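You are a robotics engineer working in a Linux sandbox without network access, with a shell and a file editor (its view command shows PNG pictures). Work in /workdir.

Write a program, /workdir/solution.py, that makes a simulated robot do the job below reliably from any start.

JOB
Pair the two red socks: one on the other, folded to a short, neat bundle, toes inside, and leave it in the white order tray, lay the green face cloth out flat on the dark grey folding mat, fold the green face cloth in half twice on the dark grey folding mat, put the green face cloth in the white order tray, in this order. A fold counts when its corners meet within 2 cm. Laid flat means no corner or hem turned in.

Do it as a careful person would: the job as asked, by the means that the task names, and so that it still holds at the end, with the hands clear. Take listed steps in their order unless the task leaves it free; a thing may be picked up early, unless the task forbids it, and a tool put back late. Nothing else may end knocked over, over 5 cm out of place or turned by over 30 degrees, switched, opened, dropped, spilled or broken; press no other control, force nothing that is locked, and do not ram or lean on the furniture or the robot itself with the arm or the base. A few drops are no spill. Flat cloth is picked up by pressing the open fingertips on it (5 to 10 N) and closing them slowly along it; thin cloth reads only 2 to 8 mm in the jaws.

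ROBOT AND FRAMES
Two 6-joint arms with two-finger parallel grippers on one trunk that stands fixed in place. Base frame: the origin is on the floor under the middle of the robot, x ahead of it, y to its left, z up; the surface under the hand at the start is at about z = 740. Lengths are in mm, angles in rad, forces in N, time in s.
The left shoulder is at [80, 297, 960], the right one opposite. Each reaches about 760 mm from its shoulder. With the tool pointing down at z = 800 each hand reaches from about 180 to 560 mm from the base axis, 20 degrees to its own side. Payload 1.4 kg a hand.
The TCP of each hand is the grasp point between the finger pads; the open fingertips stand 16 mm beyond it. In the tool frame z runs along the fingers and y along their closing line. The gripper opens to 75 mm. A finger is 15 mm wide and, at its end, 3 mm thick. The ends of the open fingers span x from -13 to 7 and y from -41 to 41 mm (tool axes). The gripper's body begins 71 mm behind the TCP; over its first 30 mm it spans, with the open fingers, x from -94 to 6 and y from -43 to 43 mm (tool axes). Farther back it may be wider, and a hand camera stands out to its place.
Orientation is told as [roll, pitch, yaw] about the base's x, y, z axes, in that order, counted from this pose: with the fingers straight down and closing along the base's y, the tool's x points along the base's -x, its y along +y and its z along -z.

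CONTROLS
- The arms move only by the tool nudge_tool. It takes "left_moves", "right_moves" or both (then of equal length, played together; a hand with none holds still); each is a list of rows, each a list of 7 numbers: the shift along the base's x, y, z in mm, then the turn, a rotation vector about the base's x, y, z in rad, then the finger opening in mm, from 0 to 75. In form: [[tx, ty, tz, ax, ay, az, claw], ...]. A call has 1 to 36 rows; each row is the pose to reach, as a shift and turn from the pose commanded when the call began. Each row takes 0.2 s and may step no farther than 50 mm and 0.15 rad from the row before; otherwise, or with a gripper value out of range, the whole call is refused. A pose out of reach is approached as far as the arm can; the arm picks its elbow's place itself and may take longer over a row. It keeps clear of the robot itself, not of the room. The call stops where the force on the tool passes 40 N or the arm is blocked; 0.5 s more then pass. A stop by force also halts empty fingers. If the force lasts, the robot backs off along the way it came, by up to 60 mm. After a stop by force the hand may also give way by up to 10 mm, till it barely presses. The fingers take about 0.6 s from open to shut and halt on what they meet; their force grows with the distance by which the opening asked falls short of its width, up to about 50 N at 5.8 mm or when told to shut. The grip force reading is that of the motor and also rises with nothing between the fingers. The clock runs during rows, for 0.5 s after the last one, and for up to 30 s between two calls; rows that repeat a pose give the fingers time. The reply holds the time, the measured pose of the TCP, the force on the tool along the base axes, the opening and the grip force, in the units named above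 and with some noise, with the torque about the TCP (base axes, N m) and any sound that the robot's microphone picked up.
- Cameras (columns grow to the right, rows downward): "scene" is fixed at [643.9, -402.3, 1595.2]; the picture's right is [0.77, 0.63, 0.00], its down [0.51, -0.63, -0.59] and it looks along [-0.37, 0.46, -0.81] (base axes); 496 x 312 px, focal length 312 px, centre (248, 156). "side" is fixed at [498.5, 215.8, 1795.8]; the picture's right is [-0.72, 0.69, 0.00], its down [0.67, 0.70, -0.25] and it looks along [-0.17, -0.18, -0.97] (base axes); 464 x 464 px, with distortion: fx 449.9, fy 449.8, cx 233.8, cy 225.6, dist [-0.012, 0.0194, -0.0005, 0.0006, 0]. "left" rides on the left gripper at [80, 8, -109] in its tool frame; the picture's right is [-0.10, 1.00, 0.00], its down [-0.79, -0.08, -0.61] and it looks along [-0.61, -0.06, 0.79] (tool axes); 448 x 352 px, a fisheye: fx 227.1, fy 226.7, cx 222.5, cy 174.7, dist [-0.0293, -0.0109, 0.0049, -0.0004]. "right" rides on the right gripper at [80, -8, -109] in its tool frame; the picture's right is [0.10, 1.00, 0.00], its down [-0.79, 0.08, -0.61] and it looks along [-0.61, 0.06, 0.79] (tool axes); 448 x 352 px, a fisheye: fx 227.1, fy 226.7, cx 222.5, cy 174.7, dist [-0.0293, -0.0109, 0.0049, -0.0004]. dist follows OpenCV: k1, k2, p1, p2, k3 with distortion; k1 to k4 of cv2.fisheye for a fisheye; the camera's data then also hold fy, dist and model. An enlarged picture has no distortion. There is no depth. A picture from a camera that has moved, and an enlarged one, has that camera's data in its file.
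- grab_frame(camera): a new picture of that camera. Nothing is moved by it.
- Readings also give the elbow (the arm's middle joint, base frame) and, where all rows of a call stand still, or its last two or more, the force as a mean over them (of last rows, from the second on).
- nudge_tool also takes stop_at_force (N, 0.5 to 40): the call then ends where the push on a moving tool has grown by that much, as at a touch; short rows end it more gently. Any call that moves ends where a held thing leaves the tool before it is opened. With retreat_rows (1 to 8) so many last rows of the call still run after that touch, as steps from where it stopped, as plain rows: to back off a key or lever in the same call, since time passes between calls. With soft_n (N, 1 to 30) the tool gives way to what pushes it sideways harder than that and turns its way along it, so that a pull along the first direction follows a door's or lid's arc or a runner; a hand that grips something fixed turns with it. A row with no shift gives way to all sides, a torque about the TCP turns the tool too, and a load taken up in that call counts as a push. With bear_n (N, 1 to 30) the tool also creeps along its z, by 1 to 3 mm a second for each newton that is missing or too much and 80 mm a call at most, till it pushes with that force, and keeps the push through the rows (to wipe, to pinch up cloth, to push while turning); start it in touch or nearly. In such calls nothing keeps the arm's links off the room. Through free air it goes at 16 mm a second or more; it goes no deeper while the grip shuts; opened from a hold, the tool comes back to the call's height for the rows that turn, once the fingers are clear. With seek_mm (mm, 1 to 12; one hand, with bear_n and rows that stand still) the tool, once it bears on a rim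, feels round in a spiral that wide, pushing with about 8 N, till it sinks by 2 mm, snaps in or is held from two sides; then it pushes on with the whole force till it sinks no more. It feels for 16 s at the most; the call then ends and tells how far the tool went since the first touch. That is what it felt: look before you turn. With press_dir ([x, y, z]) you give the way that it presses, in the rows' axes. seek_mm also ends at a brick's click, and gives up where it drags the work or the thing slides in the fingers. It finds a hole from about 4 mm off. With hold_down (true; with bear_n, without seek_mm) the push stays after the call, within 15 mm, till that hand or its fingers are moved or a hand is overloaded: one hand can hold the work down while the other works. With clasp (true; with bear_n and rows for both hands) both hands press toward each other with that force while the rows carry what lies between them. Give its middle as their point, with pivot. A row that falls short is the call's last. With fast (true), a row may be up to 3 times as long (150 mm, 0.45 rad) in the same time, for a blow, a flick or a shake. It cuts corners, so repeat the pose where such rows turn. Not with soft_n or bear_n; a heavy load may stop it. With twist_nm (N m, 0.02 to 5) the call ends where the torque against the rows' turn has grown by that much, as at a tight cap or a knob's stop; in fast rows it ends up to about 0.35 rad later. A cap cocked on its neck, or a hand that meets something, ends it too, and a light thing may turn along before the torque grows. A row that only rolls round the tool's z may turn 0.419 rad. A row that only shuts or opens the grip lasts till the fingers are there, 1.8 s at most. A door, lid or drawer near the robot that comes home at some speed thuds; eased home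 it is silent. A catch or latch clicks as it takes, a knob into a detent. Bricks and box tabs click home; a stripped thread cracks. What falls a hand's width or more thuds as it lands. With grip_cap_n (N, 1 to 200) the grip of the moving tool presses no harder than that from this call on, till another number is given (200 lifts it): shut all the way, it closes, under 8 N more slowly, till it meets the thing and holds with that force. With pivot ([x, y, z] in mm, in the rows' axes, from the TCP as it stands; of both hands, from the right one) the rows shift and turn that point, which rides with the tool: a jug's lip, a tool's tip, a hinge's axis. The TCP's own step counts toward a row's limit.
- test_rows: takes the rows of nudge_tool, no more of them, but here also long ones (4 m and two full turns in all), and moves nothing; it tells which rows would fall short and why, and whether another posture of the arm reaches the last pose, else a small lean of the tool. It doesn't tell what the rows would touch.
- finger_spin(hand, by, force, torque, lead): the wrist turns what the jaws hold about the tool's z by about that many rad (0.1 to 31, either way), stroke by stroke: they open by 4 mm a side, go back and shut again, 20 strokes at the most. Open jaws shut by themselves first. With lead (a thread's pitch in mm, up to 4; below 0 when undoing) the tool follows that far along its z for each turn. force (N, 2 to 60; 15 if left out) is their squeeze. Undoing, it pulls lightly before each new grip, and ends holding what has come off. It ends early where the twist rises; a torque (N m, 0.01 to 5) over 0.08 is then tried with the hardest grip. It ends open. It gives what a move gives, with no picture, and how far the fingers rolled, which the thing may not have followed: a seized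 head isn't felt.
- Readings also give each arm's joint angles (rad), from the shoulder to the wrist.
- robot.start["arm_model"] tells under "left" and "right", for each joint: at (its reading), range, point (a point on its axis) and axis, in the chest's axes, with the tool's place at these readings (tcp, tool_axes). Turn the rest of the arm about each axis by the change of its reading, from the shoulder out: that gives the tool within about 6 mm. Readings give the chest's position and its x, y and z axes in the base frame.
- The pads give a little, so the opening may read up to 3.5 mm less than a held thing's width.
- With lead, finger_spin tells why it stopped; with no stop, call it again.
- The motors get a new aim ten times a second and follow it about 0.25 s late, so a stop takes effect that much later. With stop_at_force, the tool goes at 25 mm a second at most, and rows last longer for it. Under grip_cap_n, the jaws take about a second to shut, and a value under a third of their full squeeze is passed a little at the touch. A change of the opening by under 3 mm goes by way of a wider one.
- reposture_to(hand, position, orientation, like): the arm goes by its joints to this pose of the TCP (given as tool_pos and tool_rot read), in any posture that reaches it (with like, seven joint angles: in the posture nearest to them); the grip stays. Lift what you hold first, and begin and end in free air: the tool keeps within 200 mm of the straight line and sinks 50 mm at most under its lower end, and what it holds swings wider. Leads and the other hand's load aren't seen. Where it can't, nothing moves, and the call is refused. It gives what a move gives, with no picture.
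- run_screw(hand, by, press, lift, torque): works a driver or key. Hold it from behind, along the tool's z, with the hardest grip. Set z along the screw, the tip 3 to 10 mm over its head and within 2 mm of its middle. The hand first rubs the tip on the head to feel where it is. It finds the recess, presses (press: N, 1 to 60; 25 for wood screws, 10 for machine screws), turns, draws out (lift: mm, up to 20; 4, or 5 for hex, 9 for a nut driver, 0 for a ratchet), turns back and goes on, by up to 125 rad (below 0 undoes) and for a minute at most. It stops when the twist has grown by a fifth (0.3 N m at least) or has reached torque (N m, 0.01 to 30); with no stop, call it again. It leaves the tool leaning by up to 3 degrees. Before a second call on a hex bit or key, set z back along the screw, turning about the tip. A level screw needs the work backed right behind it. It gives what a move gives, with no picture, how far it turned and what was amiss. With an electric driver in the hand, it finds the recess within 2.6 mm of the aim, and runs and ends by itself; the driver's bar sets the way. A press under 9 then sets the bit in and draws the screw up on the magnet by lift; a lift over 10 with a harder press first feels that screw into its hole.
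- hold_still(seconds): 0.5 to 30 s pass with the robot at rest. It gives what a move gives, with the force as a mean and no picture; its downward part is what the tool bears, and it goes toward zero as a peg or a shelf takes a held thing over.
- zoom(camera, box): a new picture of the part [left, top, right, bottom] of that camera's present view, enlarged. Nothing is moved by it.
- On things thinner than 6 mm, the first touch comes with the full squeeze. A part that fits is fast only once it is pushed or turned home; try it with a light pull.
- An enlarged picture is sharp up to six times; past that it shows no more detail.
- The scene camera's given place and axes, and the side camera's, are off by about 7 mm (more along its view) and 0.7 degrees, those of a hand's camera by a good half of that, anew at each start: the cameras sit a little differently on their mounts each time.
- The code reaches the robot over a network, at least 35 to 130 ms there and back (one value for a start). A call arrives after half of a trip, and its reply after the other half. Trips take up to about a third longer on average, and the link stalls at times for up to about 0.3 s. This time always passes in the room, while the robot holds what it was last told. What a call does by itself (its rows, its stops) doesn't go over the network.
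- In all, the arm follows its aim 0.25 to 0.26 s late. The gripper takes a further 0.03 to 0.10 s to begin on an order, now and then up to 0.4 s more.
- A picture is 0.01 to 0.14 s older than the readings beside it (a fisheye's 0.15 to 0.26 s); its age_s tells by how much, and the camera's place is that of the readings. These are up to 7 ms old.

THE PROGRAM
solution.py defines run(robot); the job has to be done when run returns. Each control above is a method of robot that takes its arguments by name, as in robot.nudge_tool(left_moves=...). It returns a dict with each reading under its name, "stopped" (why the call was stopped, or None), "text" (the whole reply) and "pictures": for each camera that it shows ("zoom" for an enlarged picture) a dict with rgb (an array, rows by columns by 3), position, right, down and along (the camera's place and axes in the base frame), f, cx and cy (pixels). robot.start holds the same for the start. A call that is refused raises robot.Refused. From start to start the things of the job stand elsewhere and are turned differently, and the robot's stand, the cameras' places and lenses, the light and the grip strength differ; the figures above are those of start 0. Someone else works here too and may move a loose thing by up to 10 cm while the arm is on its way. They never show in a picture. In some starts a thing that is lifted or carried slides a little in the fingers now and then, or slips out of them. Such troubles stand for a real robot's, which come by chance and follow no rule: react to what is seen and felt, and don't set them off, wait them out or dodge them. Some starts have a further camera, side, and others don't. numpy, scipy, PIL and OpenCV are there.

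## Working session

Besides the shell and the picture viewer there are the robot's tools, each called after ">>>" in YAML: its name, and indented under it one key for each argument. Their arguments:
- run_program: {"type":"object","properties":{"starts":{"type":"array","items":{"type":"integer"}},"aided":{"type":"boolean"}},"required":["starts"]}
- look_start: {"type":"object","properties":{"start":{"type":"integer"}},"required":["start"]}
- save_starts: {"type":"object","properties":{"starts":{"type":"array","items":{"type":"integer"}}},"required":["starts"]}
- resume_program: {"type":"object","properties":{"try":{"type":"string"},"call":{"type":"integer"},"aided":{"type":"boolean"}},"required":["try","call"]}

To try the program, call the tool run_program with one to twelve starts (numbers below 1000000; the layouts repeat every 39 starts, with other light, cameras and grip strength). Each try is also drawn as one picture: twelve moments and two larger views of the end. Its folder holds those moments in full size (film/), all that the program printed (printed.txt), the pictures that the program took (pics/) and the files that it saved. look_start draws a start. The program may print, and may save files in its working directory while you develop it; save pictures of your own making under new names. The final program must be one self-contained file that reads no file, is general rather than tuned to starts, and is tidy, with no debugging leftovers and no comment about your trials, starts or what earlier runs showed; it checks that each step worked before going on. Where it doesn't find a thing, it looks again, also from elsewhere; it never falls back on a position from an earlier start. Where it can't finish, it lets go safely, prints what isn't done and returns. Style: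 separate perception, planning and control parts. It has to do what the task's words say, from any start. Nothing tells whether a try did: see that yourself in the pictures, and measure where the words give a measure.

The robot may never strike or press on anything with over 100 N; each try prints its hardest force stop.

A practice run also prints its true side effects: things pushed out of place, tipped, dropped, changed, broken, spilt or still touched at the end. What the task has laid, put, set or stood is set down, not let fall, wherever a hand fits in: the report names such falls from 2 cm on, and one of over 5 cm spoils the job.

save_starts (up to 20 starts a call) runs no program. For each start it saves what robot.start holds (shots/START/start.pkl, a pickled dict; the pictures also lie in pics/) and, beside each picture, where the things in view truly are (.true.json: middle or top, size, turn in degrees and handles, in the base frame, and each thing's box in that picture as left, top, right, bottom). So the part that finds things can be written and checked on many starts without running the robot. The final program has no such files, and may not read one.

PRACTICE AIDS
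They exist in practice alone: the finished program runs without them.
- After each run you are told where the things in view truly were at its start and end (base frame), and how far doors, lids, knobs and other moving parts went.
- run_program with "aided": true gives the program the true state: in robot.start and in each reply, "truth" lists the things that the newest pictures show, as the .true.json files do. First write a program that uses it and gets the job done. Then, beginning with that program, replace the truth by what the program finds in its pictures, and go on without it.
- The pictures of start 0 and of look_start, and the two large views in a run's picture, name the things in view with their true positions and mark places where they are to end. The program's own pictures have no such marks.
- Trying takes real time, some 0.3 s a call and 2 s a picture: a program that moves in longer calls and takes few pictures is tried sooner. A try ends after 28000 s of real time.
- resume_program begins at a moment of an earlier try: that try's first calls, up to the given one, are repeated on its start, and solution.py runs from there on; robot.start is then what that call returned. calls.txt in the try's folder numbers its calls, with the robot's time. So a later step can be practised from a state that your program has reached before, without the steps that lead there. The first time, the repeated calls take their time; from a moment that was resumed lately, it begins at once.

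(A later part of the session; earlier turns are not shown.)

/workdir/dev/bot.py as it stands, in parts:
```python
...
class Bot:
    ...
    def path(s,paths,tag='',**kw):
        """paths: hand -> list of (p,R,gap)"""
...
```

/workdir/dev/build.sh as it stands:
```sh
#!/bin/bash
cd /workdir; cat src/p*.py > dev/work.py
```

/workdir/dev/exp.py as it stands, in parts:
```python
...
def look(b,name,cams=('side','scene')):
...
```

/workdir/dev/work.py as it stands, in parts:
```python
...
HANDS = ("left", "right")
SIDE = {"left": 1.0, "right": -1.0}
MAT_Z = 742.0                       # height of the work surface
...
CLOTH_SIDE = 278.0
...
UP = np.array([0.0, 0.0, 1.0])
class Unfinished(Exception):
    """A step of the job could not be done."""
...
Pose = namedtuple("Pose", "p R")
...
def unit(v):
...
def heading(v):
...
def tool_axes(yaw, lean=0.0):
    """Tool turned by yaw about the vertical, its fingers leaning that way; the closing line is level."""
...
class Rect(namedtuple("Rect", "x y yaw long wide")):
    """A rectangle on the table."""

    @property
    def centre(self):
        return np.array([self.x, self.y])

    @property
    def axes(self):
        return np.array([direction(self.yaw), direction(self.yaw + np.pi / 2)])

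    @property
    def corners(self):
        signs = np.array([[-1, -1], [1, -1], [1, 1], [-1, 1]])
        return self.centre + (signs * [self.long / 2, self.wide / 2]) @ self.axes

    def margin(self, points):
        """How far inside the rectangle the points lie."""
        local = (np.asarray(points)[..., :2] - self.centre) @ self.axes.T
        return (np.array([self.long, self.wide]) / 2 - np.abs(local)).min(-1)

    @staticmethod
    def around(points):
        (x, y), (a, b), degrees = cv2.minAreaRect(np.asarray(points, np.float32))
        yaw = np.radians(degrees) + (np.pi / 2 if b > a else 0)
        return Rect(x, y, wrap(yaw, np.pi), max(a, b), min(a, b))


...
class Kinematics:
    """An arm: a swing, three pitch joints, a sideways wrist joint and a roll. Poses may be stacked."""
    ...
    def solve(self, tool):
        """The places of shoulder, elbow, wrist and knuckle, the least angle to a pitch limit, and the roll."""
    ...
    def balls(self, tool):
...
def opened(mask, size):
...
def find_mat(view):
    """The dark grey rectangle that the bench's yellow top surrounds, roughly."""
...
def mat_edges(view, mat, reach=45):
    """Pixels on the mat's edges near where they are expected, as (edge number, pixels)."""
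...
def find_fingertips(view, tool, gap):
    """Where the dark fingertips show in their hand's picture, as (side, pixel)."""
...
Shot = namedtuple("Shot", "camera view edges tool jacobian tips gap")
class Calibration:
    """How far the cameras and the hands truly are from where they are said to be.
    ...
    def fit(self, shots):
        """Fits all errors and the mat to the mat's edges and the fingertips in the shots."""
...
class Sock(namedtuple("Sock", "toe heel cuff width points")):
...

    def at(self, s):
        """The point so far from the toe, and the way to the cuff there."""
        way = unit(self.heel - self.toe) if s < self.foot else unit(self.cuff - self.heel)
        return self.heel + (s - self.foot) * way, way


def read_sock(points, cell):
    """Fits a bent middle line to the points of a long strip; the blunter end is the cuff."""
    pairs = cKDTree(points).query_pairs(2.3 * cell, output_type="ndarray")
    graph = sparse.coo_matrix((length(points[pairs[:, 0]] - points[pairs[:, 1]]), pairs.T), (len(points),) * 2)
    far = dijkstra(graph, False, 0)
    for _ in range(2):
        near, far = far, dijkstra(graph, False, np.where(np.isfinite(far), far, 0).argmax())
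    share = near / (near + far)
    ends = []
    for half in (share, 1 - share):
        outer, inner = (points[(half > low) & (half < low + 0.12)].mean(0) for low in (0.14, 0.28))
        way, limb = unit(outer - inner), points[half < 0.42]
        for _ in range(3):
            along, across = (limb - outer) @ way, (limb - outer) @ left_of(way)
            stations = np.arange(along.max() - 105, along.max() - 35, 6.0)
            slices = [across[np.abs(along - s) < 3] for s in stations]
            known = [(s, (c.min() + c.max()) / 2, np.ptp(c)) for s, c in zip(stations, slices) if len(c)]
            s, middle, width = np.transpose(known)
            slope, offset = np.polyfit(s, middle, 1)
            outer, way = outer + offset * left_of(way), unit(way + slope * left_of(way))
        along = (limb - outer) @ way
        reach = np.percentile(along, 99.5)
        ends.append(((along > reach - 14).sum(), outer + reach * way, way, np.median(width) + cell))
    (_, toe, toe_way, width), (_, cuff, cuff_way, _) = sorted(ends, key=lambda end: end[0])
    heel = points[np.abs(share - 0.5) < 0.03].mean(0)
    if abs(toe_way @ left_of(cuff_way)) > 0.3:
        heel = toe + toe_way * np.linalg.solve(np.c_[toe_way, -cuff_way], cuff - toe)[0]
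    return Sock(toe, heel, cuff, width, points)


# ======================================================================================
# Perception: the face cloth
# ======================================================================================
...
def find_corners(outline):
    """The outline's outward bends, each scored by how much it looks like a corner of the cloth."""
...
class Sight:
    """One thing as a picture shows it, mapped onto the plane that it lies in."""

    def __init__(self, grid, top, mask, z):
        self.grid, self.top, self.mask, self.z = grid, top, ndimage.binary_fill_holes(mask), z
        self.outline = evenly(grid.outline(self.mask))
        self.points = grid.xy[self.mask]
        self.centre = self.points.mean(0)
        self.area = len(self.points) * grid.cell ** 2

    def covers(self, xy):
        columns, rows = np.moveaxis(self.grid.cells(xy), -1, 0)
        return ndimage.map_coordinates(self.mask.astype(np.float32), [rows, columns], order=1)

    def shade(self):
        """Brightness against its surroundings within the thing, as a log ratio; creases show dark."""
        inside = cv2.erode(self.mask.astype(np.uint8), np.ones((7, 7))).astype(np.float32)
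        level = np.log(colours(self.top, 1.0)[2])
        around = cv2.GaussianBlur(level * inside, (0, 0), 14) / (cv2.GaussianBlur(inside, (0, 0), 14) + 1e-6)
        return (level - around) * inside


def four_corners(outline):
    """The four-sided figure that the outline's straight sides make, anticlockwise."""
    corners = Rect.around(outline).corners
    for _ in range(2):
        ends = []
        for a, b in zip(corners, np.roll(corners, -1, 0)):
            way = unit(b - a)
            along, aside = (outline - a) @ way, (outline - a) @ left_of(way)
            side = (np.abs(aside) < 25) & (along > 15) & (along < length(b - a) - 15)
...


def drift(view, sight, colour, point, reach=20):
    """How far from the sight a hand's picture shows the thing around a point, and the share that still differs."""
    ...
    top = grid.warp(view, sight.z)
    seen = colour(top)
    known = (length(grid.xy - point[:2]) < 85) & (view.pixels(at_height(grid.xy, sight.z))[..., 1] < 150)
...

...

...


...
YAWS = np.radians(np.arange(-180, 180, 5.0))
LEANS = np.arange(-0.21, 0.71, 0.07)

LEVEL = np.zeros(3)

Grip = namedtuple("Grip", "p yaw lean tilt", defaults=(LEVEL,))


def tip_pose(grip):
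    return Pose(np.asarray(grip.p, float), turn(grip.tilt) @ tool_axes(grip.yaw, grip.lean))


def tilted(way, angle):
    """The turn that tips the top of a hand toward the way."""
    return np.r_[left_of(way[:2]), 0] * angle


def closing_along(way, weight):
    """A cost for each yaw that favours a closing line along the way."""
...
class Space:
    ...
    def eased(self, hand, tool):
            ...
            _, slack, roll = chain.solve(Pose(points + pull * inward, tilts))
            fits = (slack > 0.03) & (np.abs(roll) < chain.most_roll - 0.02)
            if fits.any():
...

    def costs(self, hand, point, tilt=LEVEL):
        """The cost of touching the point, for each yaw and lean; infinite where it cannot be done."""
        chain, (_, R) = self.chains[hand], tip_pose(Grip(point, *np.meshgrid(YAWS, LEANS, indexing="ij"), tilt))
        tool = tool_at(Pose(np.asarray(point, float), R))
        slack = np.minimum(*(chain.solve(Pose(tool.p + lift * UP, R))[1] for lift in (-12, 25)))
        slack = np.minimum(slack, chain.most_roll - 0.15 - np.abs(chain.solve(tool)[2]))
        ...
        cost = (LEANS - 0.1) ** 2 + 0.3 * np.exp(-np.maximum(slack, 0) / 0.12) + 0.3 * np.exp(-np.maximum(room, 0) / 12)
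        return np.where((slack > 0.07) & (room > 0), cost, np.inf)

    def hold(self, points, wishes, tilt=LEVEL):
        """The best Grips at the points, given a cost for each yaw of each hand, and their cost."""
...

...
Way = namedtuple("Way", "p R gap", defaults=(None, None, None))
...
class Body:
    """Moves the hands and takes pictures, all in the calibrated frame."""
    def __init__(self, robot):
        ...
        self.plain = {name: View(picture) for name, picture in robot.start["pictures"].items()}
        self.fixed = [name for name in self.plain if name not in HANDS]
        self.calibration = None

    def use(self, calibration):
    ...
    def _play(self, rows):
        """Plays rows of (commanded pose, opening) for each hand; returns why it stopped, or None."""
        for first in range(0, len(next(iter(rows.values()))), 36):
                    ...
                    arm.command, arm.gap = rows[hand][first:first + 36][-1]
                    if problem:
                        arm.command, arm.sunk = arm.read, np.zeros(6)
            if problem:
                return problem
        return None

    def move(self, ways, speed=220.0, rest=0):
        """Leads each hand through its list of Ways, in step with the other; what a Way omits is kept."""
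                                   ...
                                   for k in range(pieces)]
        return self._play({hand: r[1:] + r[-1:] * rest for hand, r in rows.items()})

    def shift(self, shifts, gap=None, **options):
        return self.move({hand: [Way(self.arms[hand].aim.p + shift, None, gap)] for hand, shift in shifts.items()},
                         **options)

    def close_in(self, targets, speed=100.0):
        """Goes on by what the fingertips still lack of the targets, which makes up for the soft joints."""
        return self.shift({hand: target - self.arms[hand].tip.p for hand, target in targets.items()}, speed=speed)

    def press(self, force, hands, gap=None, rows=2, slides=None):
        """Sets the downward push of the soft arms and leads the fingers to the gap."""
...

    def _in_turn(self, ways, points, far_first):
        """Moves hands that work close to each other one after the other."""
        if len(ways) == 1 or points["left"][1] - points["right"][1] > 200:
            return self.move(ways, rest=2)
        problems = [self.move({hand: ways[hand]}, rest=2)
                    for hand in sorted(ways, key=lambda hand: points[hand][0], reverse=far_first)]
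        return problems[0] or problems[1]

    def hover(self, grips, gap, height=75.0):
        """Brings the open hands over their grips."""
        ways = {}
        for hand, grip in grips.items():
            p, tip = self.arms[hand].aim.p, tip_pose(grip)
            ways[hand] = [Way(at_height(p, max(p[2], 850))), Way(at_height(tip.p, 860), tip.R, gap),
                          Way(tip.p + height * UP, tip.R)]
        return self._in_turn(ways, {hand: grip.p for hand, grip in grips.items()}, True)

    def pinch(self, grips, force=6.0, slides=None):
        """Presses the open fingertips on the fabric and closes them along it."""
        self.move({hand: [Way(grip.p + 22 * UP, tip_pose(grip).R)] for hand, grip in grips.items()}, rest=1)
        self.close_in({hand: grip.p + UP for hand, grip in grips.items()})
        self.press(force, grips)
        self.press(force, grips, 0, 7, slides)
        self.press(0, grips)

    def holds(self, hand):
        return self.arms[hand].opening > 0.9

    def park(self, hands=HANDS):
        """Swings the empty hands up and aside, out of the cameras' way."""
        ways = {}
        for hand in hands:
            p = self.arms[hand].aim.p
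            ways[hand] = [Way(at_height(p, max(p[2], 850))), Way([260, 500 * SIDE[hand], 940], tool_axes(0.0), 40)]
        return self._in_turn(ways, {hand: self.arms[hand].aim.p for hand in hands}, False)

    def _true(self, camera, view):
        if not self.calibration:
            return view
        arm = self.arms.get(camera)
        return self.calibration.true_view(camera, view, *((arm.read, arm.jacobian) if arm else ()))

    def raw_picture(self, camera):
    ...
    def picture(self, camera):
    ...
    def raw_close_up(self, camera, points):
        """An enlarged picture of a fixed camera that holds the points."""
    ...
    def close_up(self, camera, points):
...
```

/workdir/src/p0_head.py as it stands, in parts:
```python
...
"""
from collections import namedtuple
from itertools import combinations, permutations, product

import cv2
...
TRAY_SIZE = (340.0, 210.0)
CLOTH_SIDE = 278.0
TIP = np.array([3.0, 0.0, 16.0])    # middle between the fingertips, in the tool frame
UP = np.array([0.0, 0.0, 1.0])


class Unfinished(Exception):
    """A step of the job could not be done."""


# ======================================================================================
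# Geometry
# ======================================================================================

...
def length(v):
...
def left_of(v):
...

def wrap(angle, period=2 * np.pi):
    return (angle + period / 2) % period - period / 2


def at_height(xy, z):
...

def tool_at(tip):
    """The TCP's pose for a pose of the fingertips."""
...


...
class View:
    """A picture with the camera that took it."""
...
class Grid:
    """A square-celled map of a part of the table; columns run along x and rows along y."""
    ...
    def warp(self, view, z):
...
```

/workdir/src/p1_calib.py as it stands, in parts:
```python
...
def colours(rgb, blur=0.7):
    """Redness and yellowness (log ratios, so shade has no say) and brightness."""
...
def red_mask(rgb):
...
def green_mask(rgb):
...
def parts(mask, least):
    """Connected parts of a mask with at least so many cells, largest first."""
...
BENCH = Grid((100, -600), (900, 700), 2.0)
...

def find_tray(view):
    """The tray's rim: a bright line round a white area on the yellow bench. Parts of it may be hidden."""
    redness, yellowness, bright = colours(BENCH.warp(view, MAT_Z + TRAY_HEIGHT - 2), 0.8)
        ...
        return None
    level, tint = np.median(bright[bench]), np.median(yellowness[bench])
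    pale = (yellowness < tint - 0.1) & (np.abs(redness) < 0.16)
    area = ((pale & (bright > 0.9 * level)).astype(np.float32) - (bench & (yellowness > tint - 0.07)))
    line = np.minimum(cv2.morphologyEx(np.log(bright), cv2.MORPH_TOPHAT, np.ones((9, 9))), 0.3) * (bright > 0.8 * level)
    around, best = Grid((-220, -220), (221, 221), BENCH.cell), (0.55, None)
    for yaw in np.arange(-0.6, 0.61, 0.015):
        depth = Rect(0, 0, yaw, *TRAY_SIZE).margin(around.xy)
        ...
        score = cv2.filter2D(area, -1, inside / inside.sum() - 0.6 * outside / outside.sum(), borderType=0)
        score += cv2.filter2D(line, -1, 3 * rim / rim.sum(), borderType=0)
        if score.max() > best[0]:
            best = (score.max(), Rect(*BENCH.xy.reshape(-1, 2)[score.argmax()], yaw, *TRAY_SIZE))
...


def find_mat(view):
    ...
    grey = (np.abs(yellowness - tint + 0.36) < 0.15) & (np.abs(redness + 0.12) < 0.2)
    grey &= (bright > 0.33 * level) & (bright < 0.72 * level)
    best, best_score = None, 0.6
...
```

View /workdir/dev/m1.png

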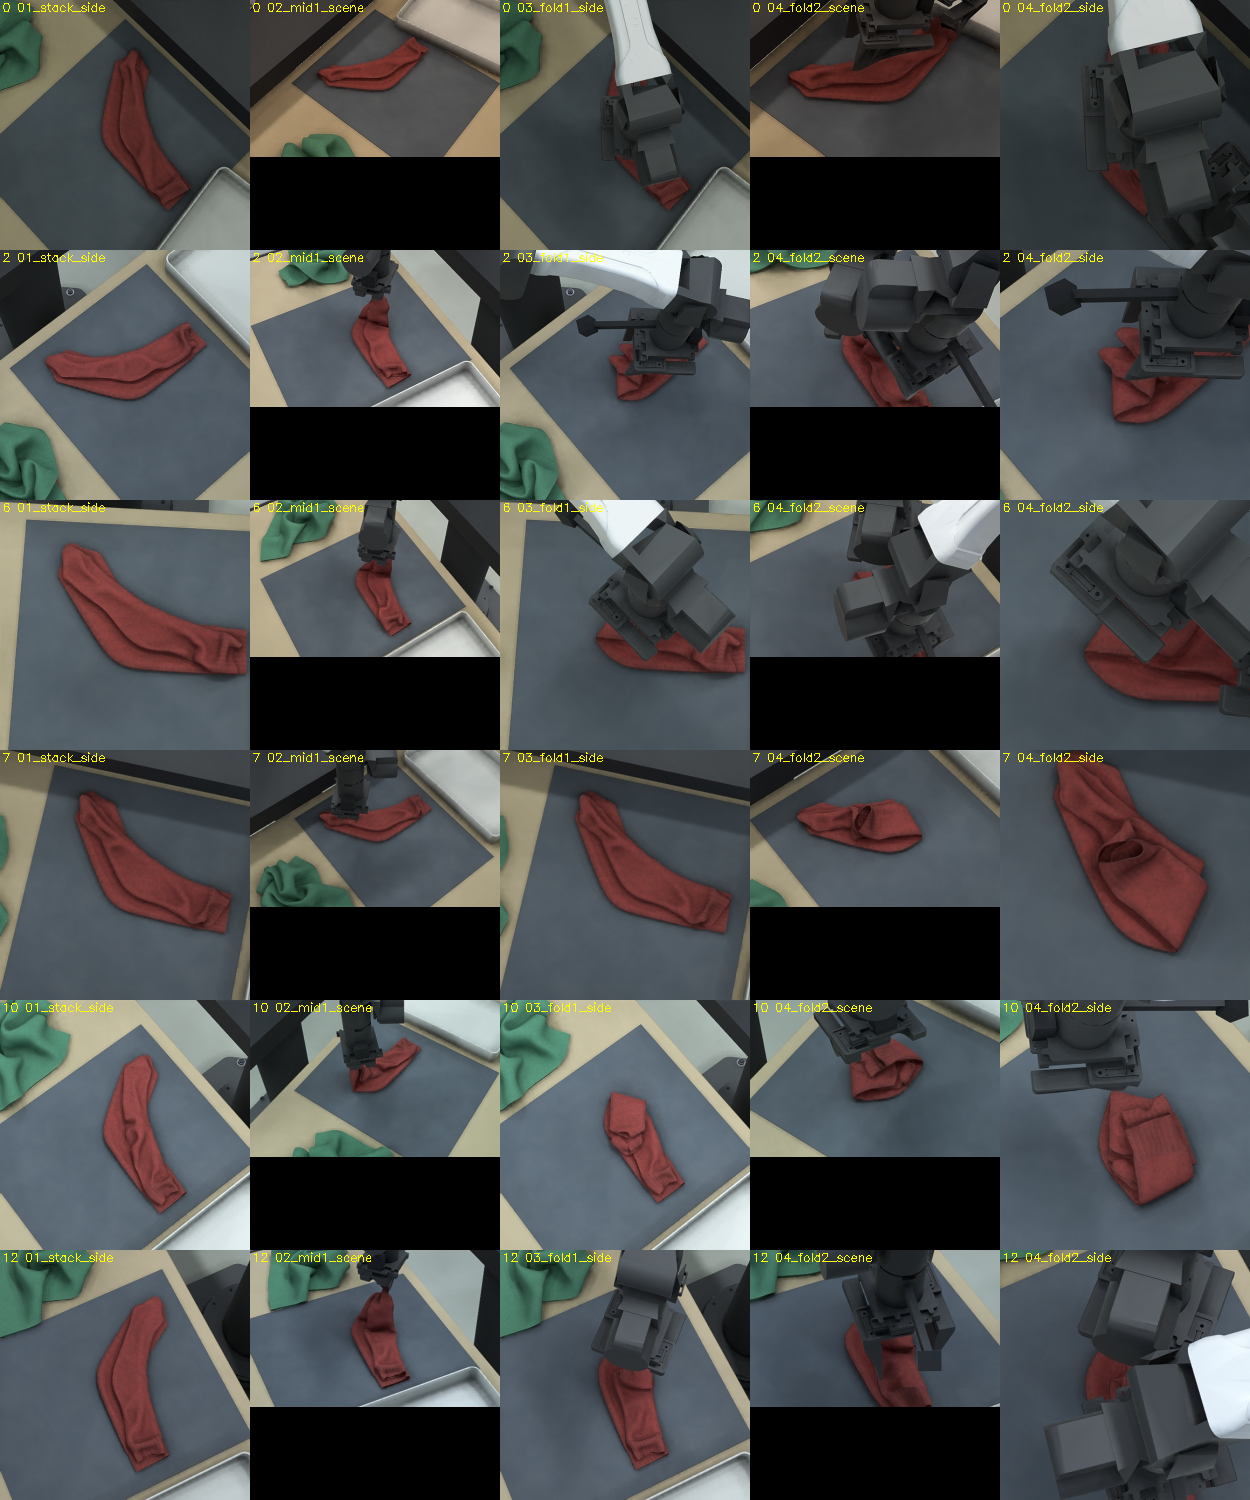

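```bash
cd /workdir && cp -r src dev/src_old && python3 - <<'EOF'
import re
p=open('src/p0_head.py').read()
p=p.replace('''from collections import namedtuple
''','''from collections import namedtuple
from contextlib import suppress
''')
p=p.replace('''    """A step of the job could not be done."""
''','''    """A step of the job could not be done."""


class Setback(Exception):
    """A manoeuvre went wrong; it can be tried again after a new look."""
''')
p=p.replace('''CLOTH_SIDE = 278.0
''','''CLOTH_SIDE = 278.0
SOCK_LENGTH = 308.0
SOCK_WIDTH = 62.0
''')
p=p.replace('''def wrap(angle''','''def turned(v, angle):
    return np.cos(angle) * v + np.sin(angle) * left_of(v)


def wrap(angle''')
p=p.replace('''def tool_at(tip):''','''def level(xy):
    return at_height(xy, 0)


def tool_at(tip):''')
open('src/p0_head.py','w').write(p)

p=open('src/p1_calib.py').read()
p=p.replace('level, tint =','light, tint =').replace('* level)','* light)').replace('0.33 * level','0.33 * light').replace('0.72 * level','0.72 * light')
p=p.replace('''def find_tray(view):
    """The tray's rim: a bright line round a white area on the yellow bench. Parts of it may be hidden."""''','''def find_tray(view, last=None):
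    """The tray's rim: a bright line round a white area on the yellow bench.

    Near the place where it was last seen, the tray is also found when a good part of it is hidden.
    """''')
p=p.replace('''    around, best = Grid((-220, -220), (221, 221), BENCH.cell), (0.55, None)
    for yaw in np.arange(-0.6, 0.61, 0.015):''','''    around, best = Grid((-220, -220), (221, 221), BENCH.cell), (0.5 if last else 0.9, None)
    moved = length(BENCH.xy - last.centre) if last else 0
    doubt = 0.05 * (1 - np.exp(-(moved / 12) ** 2)) + (moved > 130)
    for yaw in np.arange(-0.6, 0.61, 0.015):''')
p=p.replace('''        score += cv2.filter2D(line, -1, 3 * rim / rim.sum(), borderType=0)
''','''        score += cv2.filter2D(line, -1, 3 * rim / rim.sum(), borderType=0) - doubt
''')
open('src/p1_calib.py','w').write(p)
p=open('src/p3_cloth.py').read()
p=p.replace('''        level = np.log(colours(self.top, 1.0)[2])
        around = cv2.GaussianBlur(level * inside, (0, 0), 14) / (cv2.GaussianBlur(inside, (0, 0), 14) + 1e-6)
        return (level - around) * inside''','''        light = np.log(colours(self.top, 1.0)[2])
        around = cv2.GaussianBlur(light * inside, (0, 0), 14) / (cv2.GaussianBlur(inside, (0, 0), 14) + 1e-6)
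        return (light - around) * inside''')
open('src/p3_cloth.py','w').write(p)
EOF
grep -n "level" src/*.py; cat > dev/t3.py <<'EOF'
import sys; sys.path.insert(0,'/workdir/dev')
from work import *
import pickle
np.set_printoptions(precision=0,suppress=True,linewidth=200)
g=Grid(BENCH.low,BENCH.xy[-1,-1],3.)
for n in range(39):
    st=pickle.load(open(f'/workdir/shots/{n}/start.pkl','rb')); t=f'{n} '
    for cam in ('scene','side'):
        if cam not in st['pictures']: continue
        top=g.warp(View(st['pictures'][cam]),748)
        t+=cam+' R'+str([(int(p.sum()*9/1000),*g.xy[p].mean(0).astype(int).tolist()) for p in parts(red_mask(top),100)[2:]])+' G'+str([(int(p.sum()*9/1000),*g.xy[p].mean(0).astype(int).tolist()) for p in parts(green_mask(top),100)[1:]])+' '
    if '(' in t: print(t)
EOF
bash dev/build.sh; python3 dev/t3.py
```

```text
src/p0_head.py:92:def level(xy):
src/p0_head.py:102:    """Tool turned by yaw about the vertical, its fingers leaning that way; the closing line is level."""
22 scene R[] G[] side R[(1, 355, 16)] G[] 
32 scene R[] G[] side R[] G[(2, 278, -264)] 
```

```bash
cd /workdir && python3 - <<'EOF'
p=open('src/p4_plan.py').read()
head=p[:p.index('    def hold(self')]
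head=head.replace('''LEVEL = np.zeros(3)

Grip = namedtuple("Grip", "p yaw lean tilt", defaults=(LEVEL,))
''','''LEVEL = np.zeros(3)
ANY_YAW = np.zeros(len(YAWS))

Grip = namedtuple("Grip", "p yaw lean tilt")                            # a pose of the fingertips
Wish = namedtuple("Wish", "p yaws tilt", defaults=(ANY_YAW, LEVEL))     # a point to touch, with a cost for each yaw
Plan = namedtuple("Plan", "cost first last")                            # each hand's Grip for taking and setting down
NO_PLAN = Plan(np.inf, None, None)


def cheapest(plans):
    return min(plans, key=lambda plan: plan.cost, default=NO_PLAN)
''').replace('(slack > 0.03)','(slack > 0.06)').replace('(slack > 0.07)','(slack > 0.09)').replace('np.r_[left_of(way[:2]), 0] * angle','level(left_of(way)) * angle')
head=head.replace('def costs(self, hand, point, tilt=LEVEL):','def costs(self, hand, wish):').replace('''        """The cost of touching the point, for each yaw and lean; infinite where it cannot be done."""
        chain, (_, R) = self.chains[hand], tip_pose(Grip(point, *np.meshgrid(YAWS, LEANS, indexing="ij"), tilt))
        tool = tool_at(Pose(np.asarray(point, float), R))
''','''        """The cost of meeting the wish, for each yaw and lean; infinite where it cannot be done."""
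        chain, (point, R) = self.chains[hand], tip_pose(Grip(wish.p, *np.meshgrid(YAWS, LEANS, indexing="ij"), wish.tilt))
        tool = tool_at(Pose(point, R))
''').replace('(room > 0), cost, np.inf)','(room > 0), cost + wish.yaws[:, None], np.inf)')
head+='''    def hold(self, wishes):
        """The best Grips that meet each hand's wish, and their cost."""
        options = {}
        for hand, wish in wishes.items():
            cost = self.costs(hand, wish)
            best = np.argsort(cost, axis=None)[:120 if len(wishes) > 1 else 1]
            yaws, leans = np.unravel_index(best, cost.shape)
            options[hand] = (cost[yaws, leans], Grip(wish.p, YAWS[yaws], LEANS[leans], wish.tilt))
        total = next(iter(options.values()))[0]
        if len(wishes) > 1:
            left, right = (self.chains[hand].balls(tool_at(tip_pose(options[hand][1]))) for hand in wishes)
            apart = np.array([(length(one[:, None, None] - right) - Kinematics.RADII[:, None, None]
                               - Kinematics.RADII).min((0, 2)) for one in left])
            total = np.add.outer(*(cost for cost, _ in options.values()))
            total = np.where(apart > 0, total + 0.6 * np.exp(-np.maximum(apart, 0) / 15), np.inf)
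        chosen = np.unravel_index(total.argmin(), total.shape)
        return {hand: grip._replace(yaw=grip.yaw[k], lean=grip.lean[k])
                for (hand, (_, grip)), k in zip(options.items(), chosen)}, total.min()

    def carry(self, picks, places, twist=0.0, stiffness=3.0):
        """A Plan for taking something as the picks wish and setting it down, turned by twist, as the places do."""
        wrung = stiffness * (YAWS - YAWS[:, None] - twist) ** 2
        first, cost = self.hold({hand: wish._replace(yaws=wish.yaws + (self.costs(hand, places[hand]).min(1) + wrung).min(1))
                                 for hand, wish in picks.items()})
        if np.isinf(cost):
            return NO_PLAN
        last, more = self.hold({hand: wish._replace(yaws=wish.yaws + stiffness * (YAWS - first[hand].yaw - twist) ** 2)
                                for hand, wish in places.items()})
        return Plan(cost + more, first, last)


# ======================================================================================
# Planning: taking fabric by an edge
# ======================================================================================

Edge = namedtuple("Edge", "p out")      # a point on a fabric's edge, and the way that leads off the fabric there

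# One finger stands depth inside the edge and the other margin outside it, the hand tipped outward by tilt.
# The edge is carried over an arch that is sag lower than the fabric allows, and let go at height, tipped by back.
Style = namedtuple("Style", "depth margin tilt sag height back")
LAYING = Style(24, 9, 0.08, 0, 755, 0.4)
FIRST_FOLD = Style(24, 9, 0.1, 12, 756, 0.3)
SECOND_FOLD = Style(22, 12, 0.15, 20, 762, 0.55)
PACKET = Style(26, 12, 0.2, 0, 760, 0.45)
TOE_FOLD = Style(34, 12, 0.15, 8, 768, 0.3)
CUFF_FOLD = Style(30, 12, 0.15, 4, 782, 0.4)

EdgePlan = namedtuple("EdgePlan", "cost first last style edges goals")


def plan_edges(space, style, edges, goals, twist=None, stiffness=3.0):
    """How each hand takes its edge and brings it to its goal."""
    picks = {hand: Wish(at_height(p - style.depth * out, MAT_Z), closing_along(out, 2.0), tilted(out, style.tilt))
             for hand, (p, out) in edges.items()}
    places = {hand: Wish(at_height(p - style.depth * out, style.height), closing_along(out, 0.5), tilted(out, style.back))
              for hand, (p, out) in goals.items()}
    if twist is None:
        twist = np.mean([wrap(heading(goals[hand].out) - heading(edges[hand].out), np.pi) for hand in edges])
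    return EdgePlan(*space.carry(picks, places, twist, stiffness), style, edges, goals)


def plan_one_hand(space, style, edge, goal):
    """The best way for either hand to bring the edge to the goal; it is tipped less where it must be."""
    return cheapest(plan._replace(cost=plan.cost + 2 * (1 - share)) for hand, share in product(HANDS, (1, 0.5, 0))
                    for plan in [plan_edges(space, style._replace(back=share * style.back), {hand: edge}, {hand: goal})])


def arch(first, last, top, count=8):
    """Poses along a pointed arch from one grip to another."""
    poses = []
    for angle in np.linspace(0, np.pi, count + 1)[1:]:
        share = (1 - np.cos(angle)) / 2
        rise = top * (np.sin(angle) + 1 - abs(np.cos(angle))) / 2
        p, *attitude = (a + share * (b - a) for a, b in zip(first, last))
        poses.append(tip_pose(Grip(p + rise * UP, *attitude)))
    return poses


# ======================================================================================
# Planning: the socks
# ======================================================================================

BUNDLE_LENGTH = 104.0


def plan_stack(space, socks, mat):
    """Both hands take one sock near its ends and lay it on the other. Returns the Plan and the lower sock."""
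    plans = []
    for (upper, lower), hands in product(permutations(socks), permutations(HANDS)):
        twist = wrap(heading(lower.cuff - lower.toe) - heading(upper.cuff - upper.toe))
        picks, places = {}, {}
        for hand, share in zip(hands, (0.15, 0.89)):
            (here, way), (there, _) = (sock.at(share * sock.size) for sock in (upper, lower))
            picks[hand] = Wish(at_height(here, MAT_Z + 2), closing_along(left_of(way), 0.3))
            places[hand] = Wish(at_height(there, MAT_Z + 8))
        if abs(twist) < 1.6 and places["left"].p[1] - places["right"].p[1] > 100:
            plan = space.carry(picks, places, twist, 1.0)
            awkward = abs(lower.heel[0] - 450) / 60 + max(0, space.tray.margin(lower.points).max() + 20) / 10
            plans.append((plan._replace(cost=plan.cost + awkward), lower))
    return min(plans, key=lambda option: option[0].cost, default=(NO_PLAN, None))


def plan_sock_fold(space, pair):
    """The toes are folded onto the middle third of the pair, and then the cuffs over them."""
    if pair.size > 2.3 * BUNDLE_LENGTH:
        crease, onward = (pair.at(pair.size - thirds * BUNDLE_LENGTH)[0] for thirds in (2, 1))
        way, style, end = unit(onward - crease), TOE_FOLD, Edge(pair.toe, -pair.at(0)[1])
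        flap = length(pair.toe - crease) - 15
    else:
        crease = pair.at(BUNDLE_LENGTH)[0]
        way, style, end = unit(pair.toe - crease), CUFF_FOLD, Edge(pair.cuff, pair.at(pair.size)[1])
        flap = length(pair.cuff - crease) - 20
    return plan_one_hand(space, style, end, Edge(crease + flap * way, way))


def plan_draw_out(space, end, is_toe, others, mat):
    """One hand takes a sock by an end and lays it out across a free part of the mat."""
    plans = []
    for hand, x in product(HANDS, np.arange(-120, 121, 60)):
        place = mat.centre + [x, -110 if is_toe else 110]
        lane = np.linspace(place, mat.centre + [x, 150 if is_toe else -150], 8)
        crowded = max(0, 90 - cKDTree(others).query(lane)[0].min()) if len(others) else 0
        plan = space.carry({hand: Wish(at_height(end.p - 28 * end.out, MAT_Z), closing_along(left_of(end.out), 0.2))},
                           {hand: Wish(at_height(place, MAT_Z + 8))}, stiffness=0.05)
        plans.append(plan._replace(cost=plan.cost + crowded / 10))
    return cheapest(plans)


def plan_bundle(space, bundle, way):
    """A hand straddles the bundle and sets it down as far back in the tray as it reaches."""
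    tray, plans = space.tray, []
    for hand, (back, aside) in product(HANDS, product(range(100, -61, -20), (0, -30, 30))):
        if not any(plan.cost < (100 - back) / 30 + 1 for plan in plans):
            plan = space.carry({hand: Wish(at_height(bundle.centre, MAT_Z + 2), closing_along(left_of(way), 2.0))},
                               {hand: Wish(at_height(tray.centre + [back, aside] @ tray.axes, MAT_Z + 8))}, stiffness=0.03)
            plans.append(plan._replace(cost=plan.cost + (100 - back) / 30 + abs(aside) / 150))
    return cheapest(plans)


# ======================================================================================
# Planning: the face cloth
# ======================================================================================

def cloth_place(mat, tray):
    """The square on the mat, within reach and clear of the tray, where the cloth is to lie."""
    def badness(square):
        rim = np.concatenate([np.linspace(a, b, 12) for a, b in zip(square.corners, np.roll(square.corners, 1, 0))])
        return (3 * max(0, 14 - mat.margin(rim).min()) + 2 * max(0, 32 + tray.margin(rim).max())
                + 0.3 * abs(square.x - 420) + 0.2 * abs(square.y - mat.y))

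    return min((Rect(*(mat.centre + shift), mat.yaw, CLOTH_SIDE, CLOTH_SIDE)
                for shift in product(range(-60, 61, 4), range(-100, 21, 4))), key=badness)


def plan_drag(space, heap, place, chance):
    """One hand takes the heap by a corner and draws it across the middle of its place."""
    plans = []
    for corner, hand in product(find_corners(heap.outline), HANDS):
        way = unit(place.centre - heap.centre + 30 * corner.inward)
        plan = space.carry({hand: Wish(at_height(corner.p + 18 * corner.inward, MAT_Z))},
                           {hand: Wish(at_height(place.centre + 95 * way, MAT_Z + 10))}, stiffness=0.1)
        lead = (corner.p - heap.centre) @ (place.centre - heap.centre) / 28000
        plans.append(plan._replace(cost=plan.cost - 0.3 * corner.score - lead + chance.normal(0, 0.1)))
    return cheapest(plans)


def hem_at(corner, out):
    """The point close to a corner on that one of its two hems which faces most the given way."""
    normal, along = max(permutations([turned(-corner.inward, sign * np.pi / 4) for sign in (-1, 1)]),
                        key=lambda hems: hems[0] @ out)
    return Edge(corner.p - 16 * along, normal)


def plan_lift(space, heap, place, chance):
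    """Two grips, best at neighbouring corners, by which the cloth is hung up and laid on its place."""
    pairs = []
    for left, right in permutations(find_corners(heap.outline), 2):
        line = left.p - right.p
        span, aside = length(line) / CLOTH_SIDE, (heap.outline - left.p) @ left_of(unit(line))
        if 0.5 < span < 1.08 and line[1] > 60:
            cost = min(aside.max(), -aside.min()) / 60 - left.score - right.score - 0.7 * span
            cost += 0.2 * (np.pi / 2 - heading(line)) ** 2 + max(0, 130 - line[1]) / 60 + chance.normal(0, 0.07)
            pairs.append((cost, left, right, -left_of(unit(line)) * np.sign(aside.max() + aside.min())))
    goals = {hand: Edge(place.centre + [-CLOTH_SIDE / 2, 123 * SIDE[hand]] @ place.axes, -place.axes[0]) for hand in HANDS}
    best = NO_PLAN
    for cost, left, right, out in sorted(pairs, key=lambda pair: pair[0])[:8]:
        if cost < best.cost:
            plan = plan_edges(space, LAYING, {"left": hem_at(left, out), "right": hem_at(right, out)}, goals,
                              np.pi / 2 - heading(left.p - right.p), 0.4)
            best = cheapest([best, plan._replace(cost=cost + 0.3 * plan.cost)])
    return best


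def plan_second_fold(space, corners):
    """One hand takes the middle of a short side of the folded cloth and lays it on the other."""
    right, left = (corners[0] + corners[1]) / 2, (corners[2] + corners[3]) / 2
    return cheapest(plan_one_hand(space, SECOND_FOLD, Edge(a, unit(a - b)), Edge(b, unit(b - a)))
                    for a, b in permutations((left, right)))


def plan_first_fold(space, corners):
    """Both hands lay the far hem on the near one.

    It lands a little to one side, since the inner layers creep the other way in the second fold.
    """
    near_right, far_right, far_left, near_left = corners
    second = plan_second_fold(space, [near_right, (near_right + far_right) / 2, (near_left + far_left) / 2, near_left])
    aside = 8 * next(iter(second.edges.values())).out if np.isfinite(second.cost) else 0
    across, out = unit(far_left + near_left - far_right - near_right), unit(far_left + far_right - near_left - near_right)
    edges = {"left": Edge(far_left - 16 * across, out), "right": Edge(far_right + 16 * across, out)}
    goals = {"left": Edge(near_left - 16 * across - aside, -out), "right": Edge(near_right + 16 * across - aside, -out)}
    return cheapest(plan_edges(space, FIRST_FOLD._replace(back=back), edges, goals) for back in (FIRST_FOLD.back,))


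def plan_packet(space, corners):
    """A hand takes the folded cloth by its open hems and lays it in the near end of the tray."""
    tray, (near_right, far_right, far_left, near_left) = space.tray, corners
    edge = Edge((near_left + near_right) / 2, unit(near_left + near_right - far_left - far_right))
    goal = Edge(tray.centre + [20 - tray.long / 2, 0] @ tray.axes, -tray.axes[0])
    return plan_one_hand(space, PACKET, edge, goal)
'''
open('src/p4_plan.py','w').write(head)

p=open('src/p5_control.py').read()
p=p.replace('''        """Plays rows of (commanded pose, opening) for each hand; returns why it stopped, or None."""''','''        """Plays rows of (commanded pose, opening) for each hand."""''')
p=p.replace('''            if problem:
                return problem
        return None
''','''            if problem:
                raise Setback(problem)
''')
p=p.replace('        return self._play({hand: r[1:]','        self._play({hand: r[1:]')
p=p.replace('''        return self.move({hand: [Way(self.arms[hand].aim.p + shift, None, gap)] for hand, shift in shifts.items()},
                         **options)''','''        self.move({hand: [Way(self.arms[hand].aim.p + shift, None, gap)] for hand, shift in shifts.items()}, **options)''')
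p=p.replace('        return self.shift({hand: target','        self.shift({hand: target')
a=p.index('    def _in_turn'); b=p.index('    def _true(self, camera')
p=p[:a]+'''    def _in_turn(self, ways, points, far_first):
        """Moves hands that work close to each other one after the other."""
        if len(ways) == 1 or points["left"][1] - points["right"][1] > 200:
            self.move(ways, rest=2)
            return
        for hand in sorted(ways, key=lambda hand: points[hand][0], reverse=far_first):
            self.move({hand: ways[hand]}, rest=2)

    def hover(self, grips, gap, height=75.0):
        """Brings the open hands over their grips."""
        ways = {}
        for hand, grip in grips.items():
            p, tip = self.arms[hand].aim.p, tip_pose(grip)
            ways[hand] = [Way(at_height(p, max(p[2], 850))), Way(at_height(tip.p, 860), tip.R, gap),
                          Way(tip.p + height * UP, tip.R)]
        self._in_turn(ways, {hand: grip.p for hand, grip in grips.items()}, True)

    def touch(self, grips, force=6.0):
        """Presses the open fingertips on the fabric."""
        ends = {hand: grip.p + UP * (1 + self.arms[hand].gap / 2 * abs(tip_pose(grip).R[2, 1]))
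                for hand, grip in grips.items()}
        self.move({hand: [Way(end + 21 * UP, tip_pose(grips[hand]).R)] for hand, end in ends.items()}, rest=1)
        self.close_in(ends)
        self.press(force, grips)

    def pinch(self, hands, slides=None, force=6.0):
        """Closes the pressed fingertips slowly along the fabric, and eases the push."""
        self.press(force, hands, 0, 7, slides)
        self.press(0, hands)

    def holds(self, hand):
        return self.arms[hand].gap == 0 and self.arms[hand].opening > 1.2

    def check_hold(self, hands):
        if not all(self.holds(hand) for hand in hands):
            raise Setback("the fabric is not in the fingers")

    def park(self, hands=HANDS):
        """Swings the empty hands up and aside, out of the cameras' way; hands that block each other step apart."""
        for _ in range(5):
            places = {hand: self.arms[hand].aim.p for hand in hands}
            with suppress(Setback):
                self._in_turn({hand: [Way(at_height(p, max(p[2], 850))), Way([260, 500 * SIDE[hand], 940], tool_axes(0.0), 40)]
                               for hand, p in places.items()}, places, False)
                return
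            for hand in hands:
                with suppress(Setback):
                    self.shift({hand: np.array([-15, 45 * SIDE[hand], 30])})

    def let_go(self):
        """Sets down on the mat whatever the hands hold, and parks them."""
        holding = [hand for hand in HANDS if self.holds(hand)]
        if len(holding) < len(HANDS):
            empty = [hand for hand in HANDS if hand not in holding]
            with suppress(Setback):
                self.shift(dict.fromkeys(empty, 2 * UP), gap=40)
            self.park(empty)
        for _ in range(3 if holding else 0):
            with suppress(Setback):
                self.move({hand: self._way_down(hand) for hand in holding}, speed=150, rest=1)
                break
        if holding:
            with suppress(Setback):
                self.shift(dict.fromkeys(holding, 2 * UP), gap=45, speed=100)
            self.park(holding)

    def _way_down(self, hand):
        """The way to the nearest point well on the mat and off the tray; what hangs from the hand trails."""
        mat, p = self.calibration.mat, self.arms[hand].tip.p
        spots = Grid(mat.centre - 130, mat.centre + 130, 10.0).xy.reshape(-1, 2)
        spots = spots[self.space.tray.margin(spots) < -60]
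        spot = spots[length(spots - p[:2] + [0.4 * (p[2] - MAT_Z), 0]).argmin()]
        over = max(p[2], 930) if self.space.tray.margin(p) > -20 else p[2]
        return [Way(at_height(p, over)), Way(at_height((p[:2] + spot) / 2, over)), Way(at_height(spot, min(p[2], MAT_Z + 20)))]

'''+p[b:]
open('src/p5_control.py','w').write(p)
EOF
cat > src/p3_eyes.py <<'EOF'


# ======================================================================================
# Perception: looking for things
# ======================================================================================

LOOKOUTS = (("left", (470, 330, 1080)), ("right", (470, -270, 1080)), ("left", (470, 60, 1080)))


def box_points(low, high, height=0.0):
    return np.array(list(product((low[0], high[0]), (low[1], high[1]), (MAT_Z, MAT_Z + height))))


class Eyes:
    """Finds things on the bench: with the fixed cameras and, failing that, with a raised hand's camera."""

    def __init__(self, body):
        self.body = body
        self.doubted = False

    def _views(self):
        for camera in self.body.fixed:
            yield camera, self.body.picture(camera)
        for hand, place in LOOKOUTS:
            with suppress(Setback):
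                self.body.move({hand: [Way(place, tool_axes(0.0, 0.6))]}, rest=4)
            view = self.body.picture(hand)
            self.body.park([hand])
            yield hand, view

    def calibrate(self):
        """Finds the mat and measures the cameras' and the hands' errors against it."""
        body, shots = self.body, []
        mat = next(filter(None, (find_mat(view) for _, view in self._views())), None)
        if mat is None:
            raise Unfinished("the folding mat was not found")
        for camera in body.fixed:
            view = body.raw_close_up(camera, box_points(mat.corners.min(0) - 30, mat.corners.max(0) + 30))
            shots.append(Shot(camera, view, mat_edges(view, mat), None, None, [], 0))
        for ahead, aside, z, yaw, lean in ((-70, 150, 930, -0.3, 0.2), (-70, 160, 825, -0.8, 0.0),
                                           (-40, 130, 825, 0.5, 0.1), (90, 140, 830, -0.3, 0.5)):
            ways = {}
            for hand, arm in body.arms.items():
                reach = mat.centre + [ahead, aside * SIDE[hand]] - arm.chain.base[:2]
                place = arm.chain.base[:2] + unit(reach) * min(length(reach), 460 + 200 * lean)
                ways[hand] = [Way(at_height(place, z), tool_axes(yaw * SIDE[hand], lean))]
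            with suppress(Setback):
                body.move(ways, rest=4)
            for hand, arm in body.arms.items():
                view = body.raw_picture(hand)
                shots.append(Shot(hand, view, mat_edges(view, mat), arm.read, arm.jacobian,
                                  find_fingertips(view, arm.read, arm.opening), arm.opening))
        calibration = Calibration(body.plain, mat)
        calibration.fit(shots)
        body.use(calibration)
        body.park()
        return shots

    def tray(self):
        """Finds the tray; the hands are empty."""
        for _, view in self._views():
            tray = find_tray(view, self.body.space.tray)
            if tray:
                self.body.space.tray = tray
                return tray
        raise Unfinished("the order tray was not found")

    def tray_shift(self):
        """How far the tray has been moved since it was last seen; the hands may be at work."""
        last = self.body.space.tray
        tray = find_tray(self.body.picture(self.body.fixed[0]), last)
        if tray is None or length(tray.centre - last.centre) < 12:
            return np.zeros(3)
        self.body.space.tray = tray
        return level(tray.centre - last.centre)

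    def find(self, colour, name, z):
        """The Sights of the things of a colour, largest first, mapped at the height z."""
        coarse = Grid(BENCH.low, BENCH.xy[-1, -1], 3.0)
        for camera, view in self._views():
            found = parts(colour(coarse.warp(view, z)), 400)
            if found:
                points = coarse.xy[np.any(found, 0)]
                low, high = points.min(0) - 25, points.max(0) + 25
                if camera not in HANDS:
                    view = self.body.close_up(camera, box_points(low, high, 15))
                grid = Grid(low, high, 1.0)
                top = grid.warp(view, z)
                found = parts(opened(colour(top), 3), 3000)
                if found:
                    return [Sight(grid, top, mask, z, colour) for mask in found]
        raise Unfinished(f"{name} could not be found")

    def recheck(self, sight, grips):
        """The grips, corrected by what each hovering hand sees. A thing that has been moved is looked for anew."""
        drifts = {hand: drift(self.body.picture(hand), sight, grip.p) for hand, grip in grips.items()}
        self.doubted = not self.doubted and max(differs for _, differs in drifts.values()) > 0.07
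        if self.doubted:
            raise Setback("the fabric is not where it was")
        return {hand: grips[hand]._replace(p=grips[hand].p + level(shift) * (differs < 0.07))
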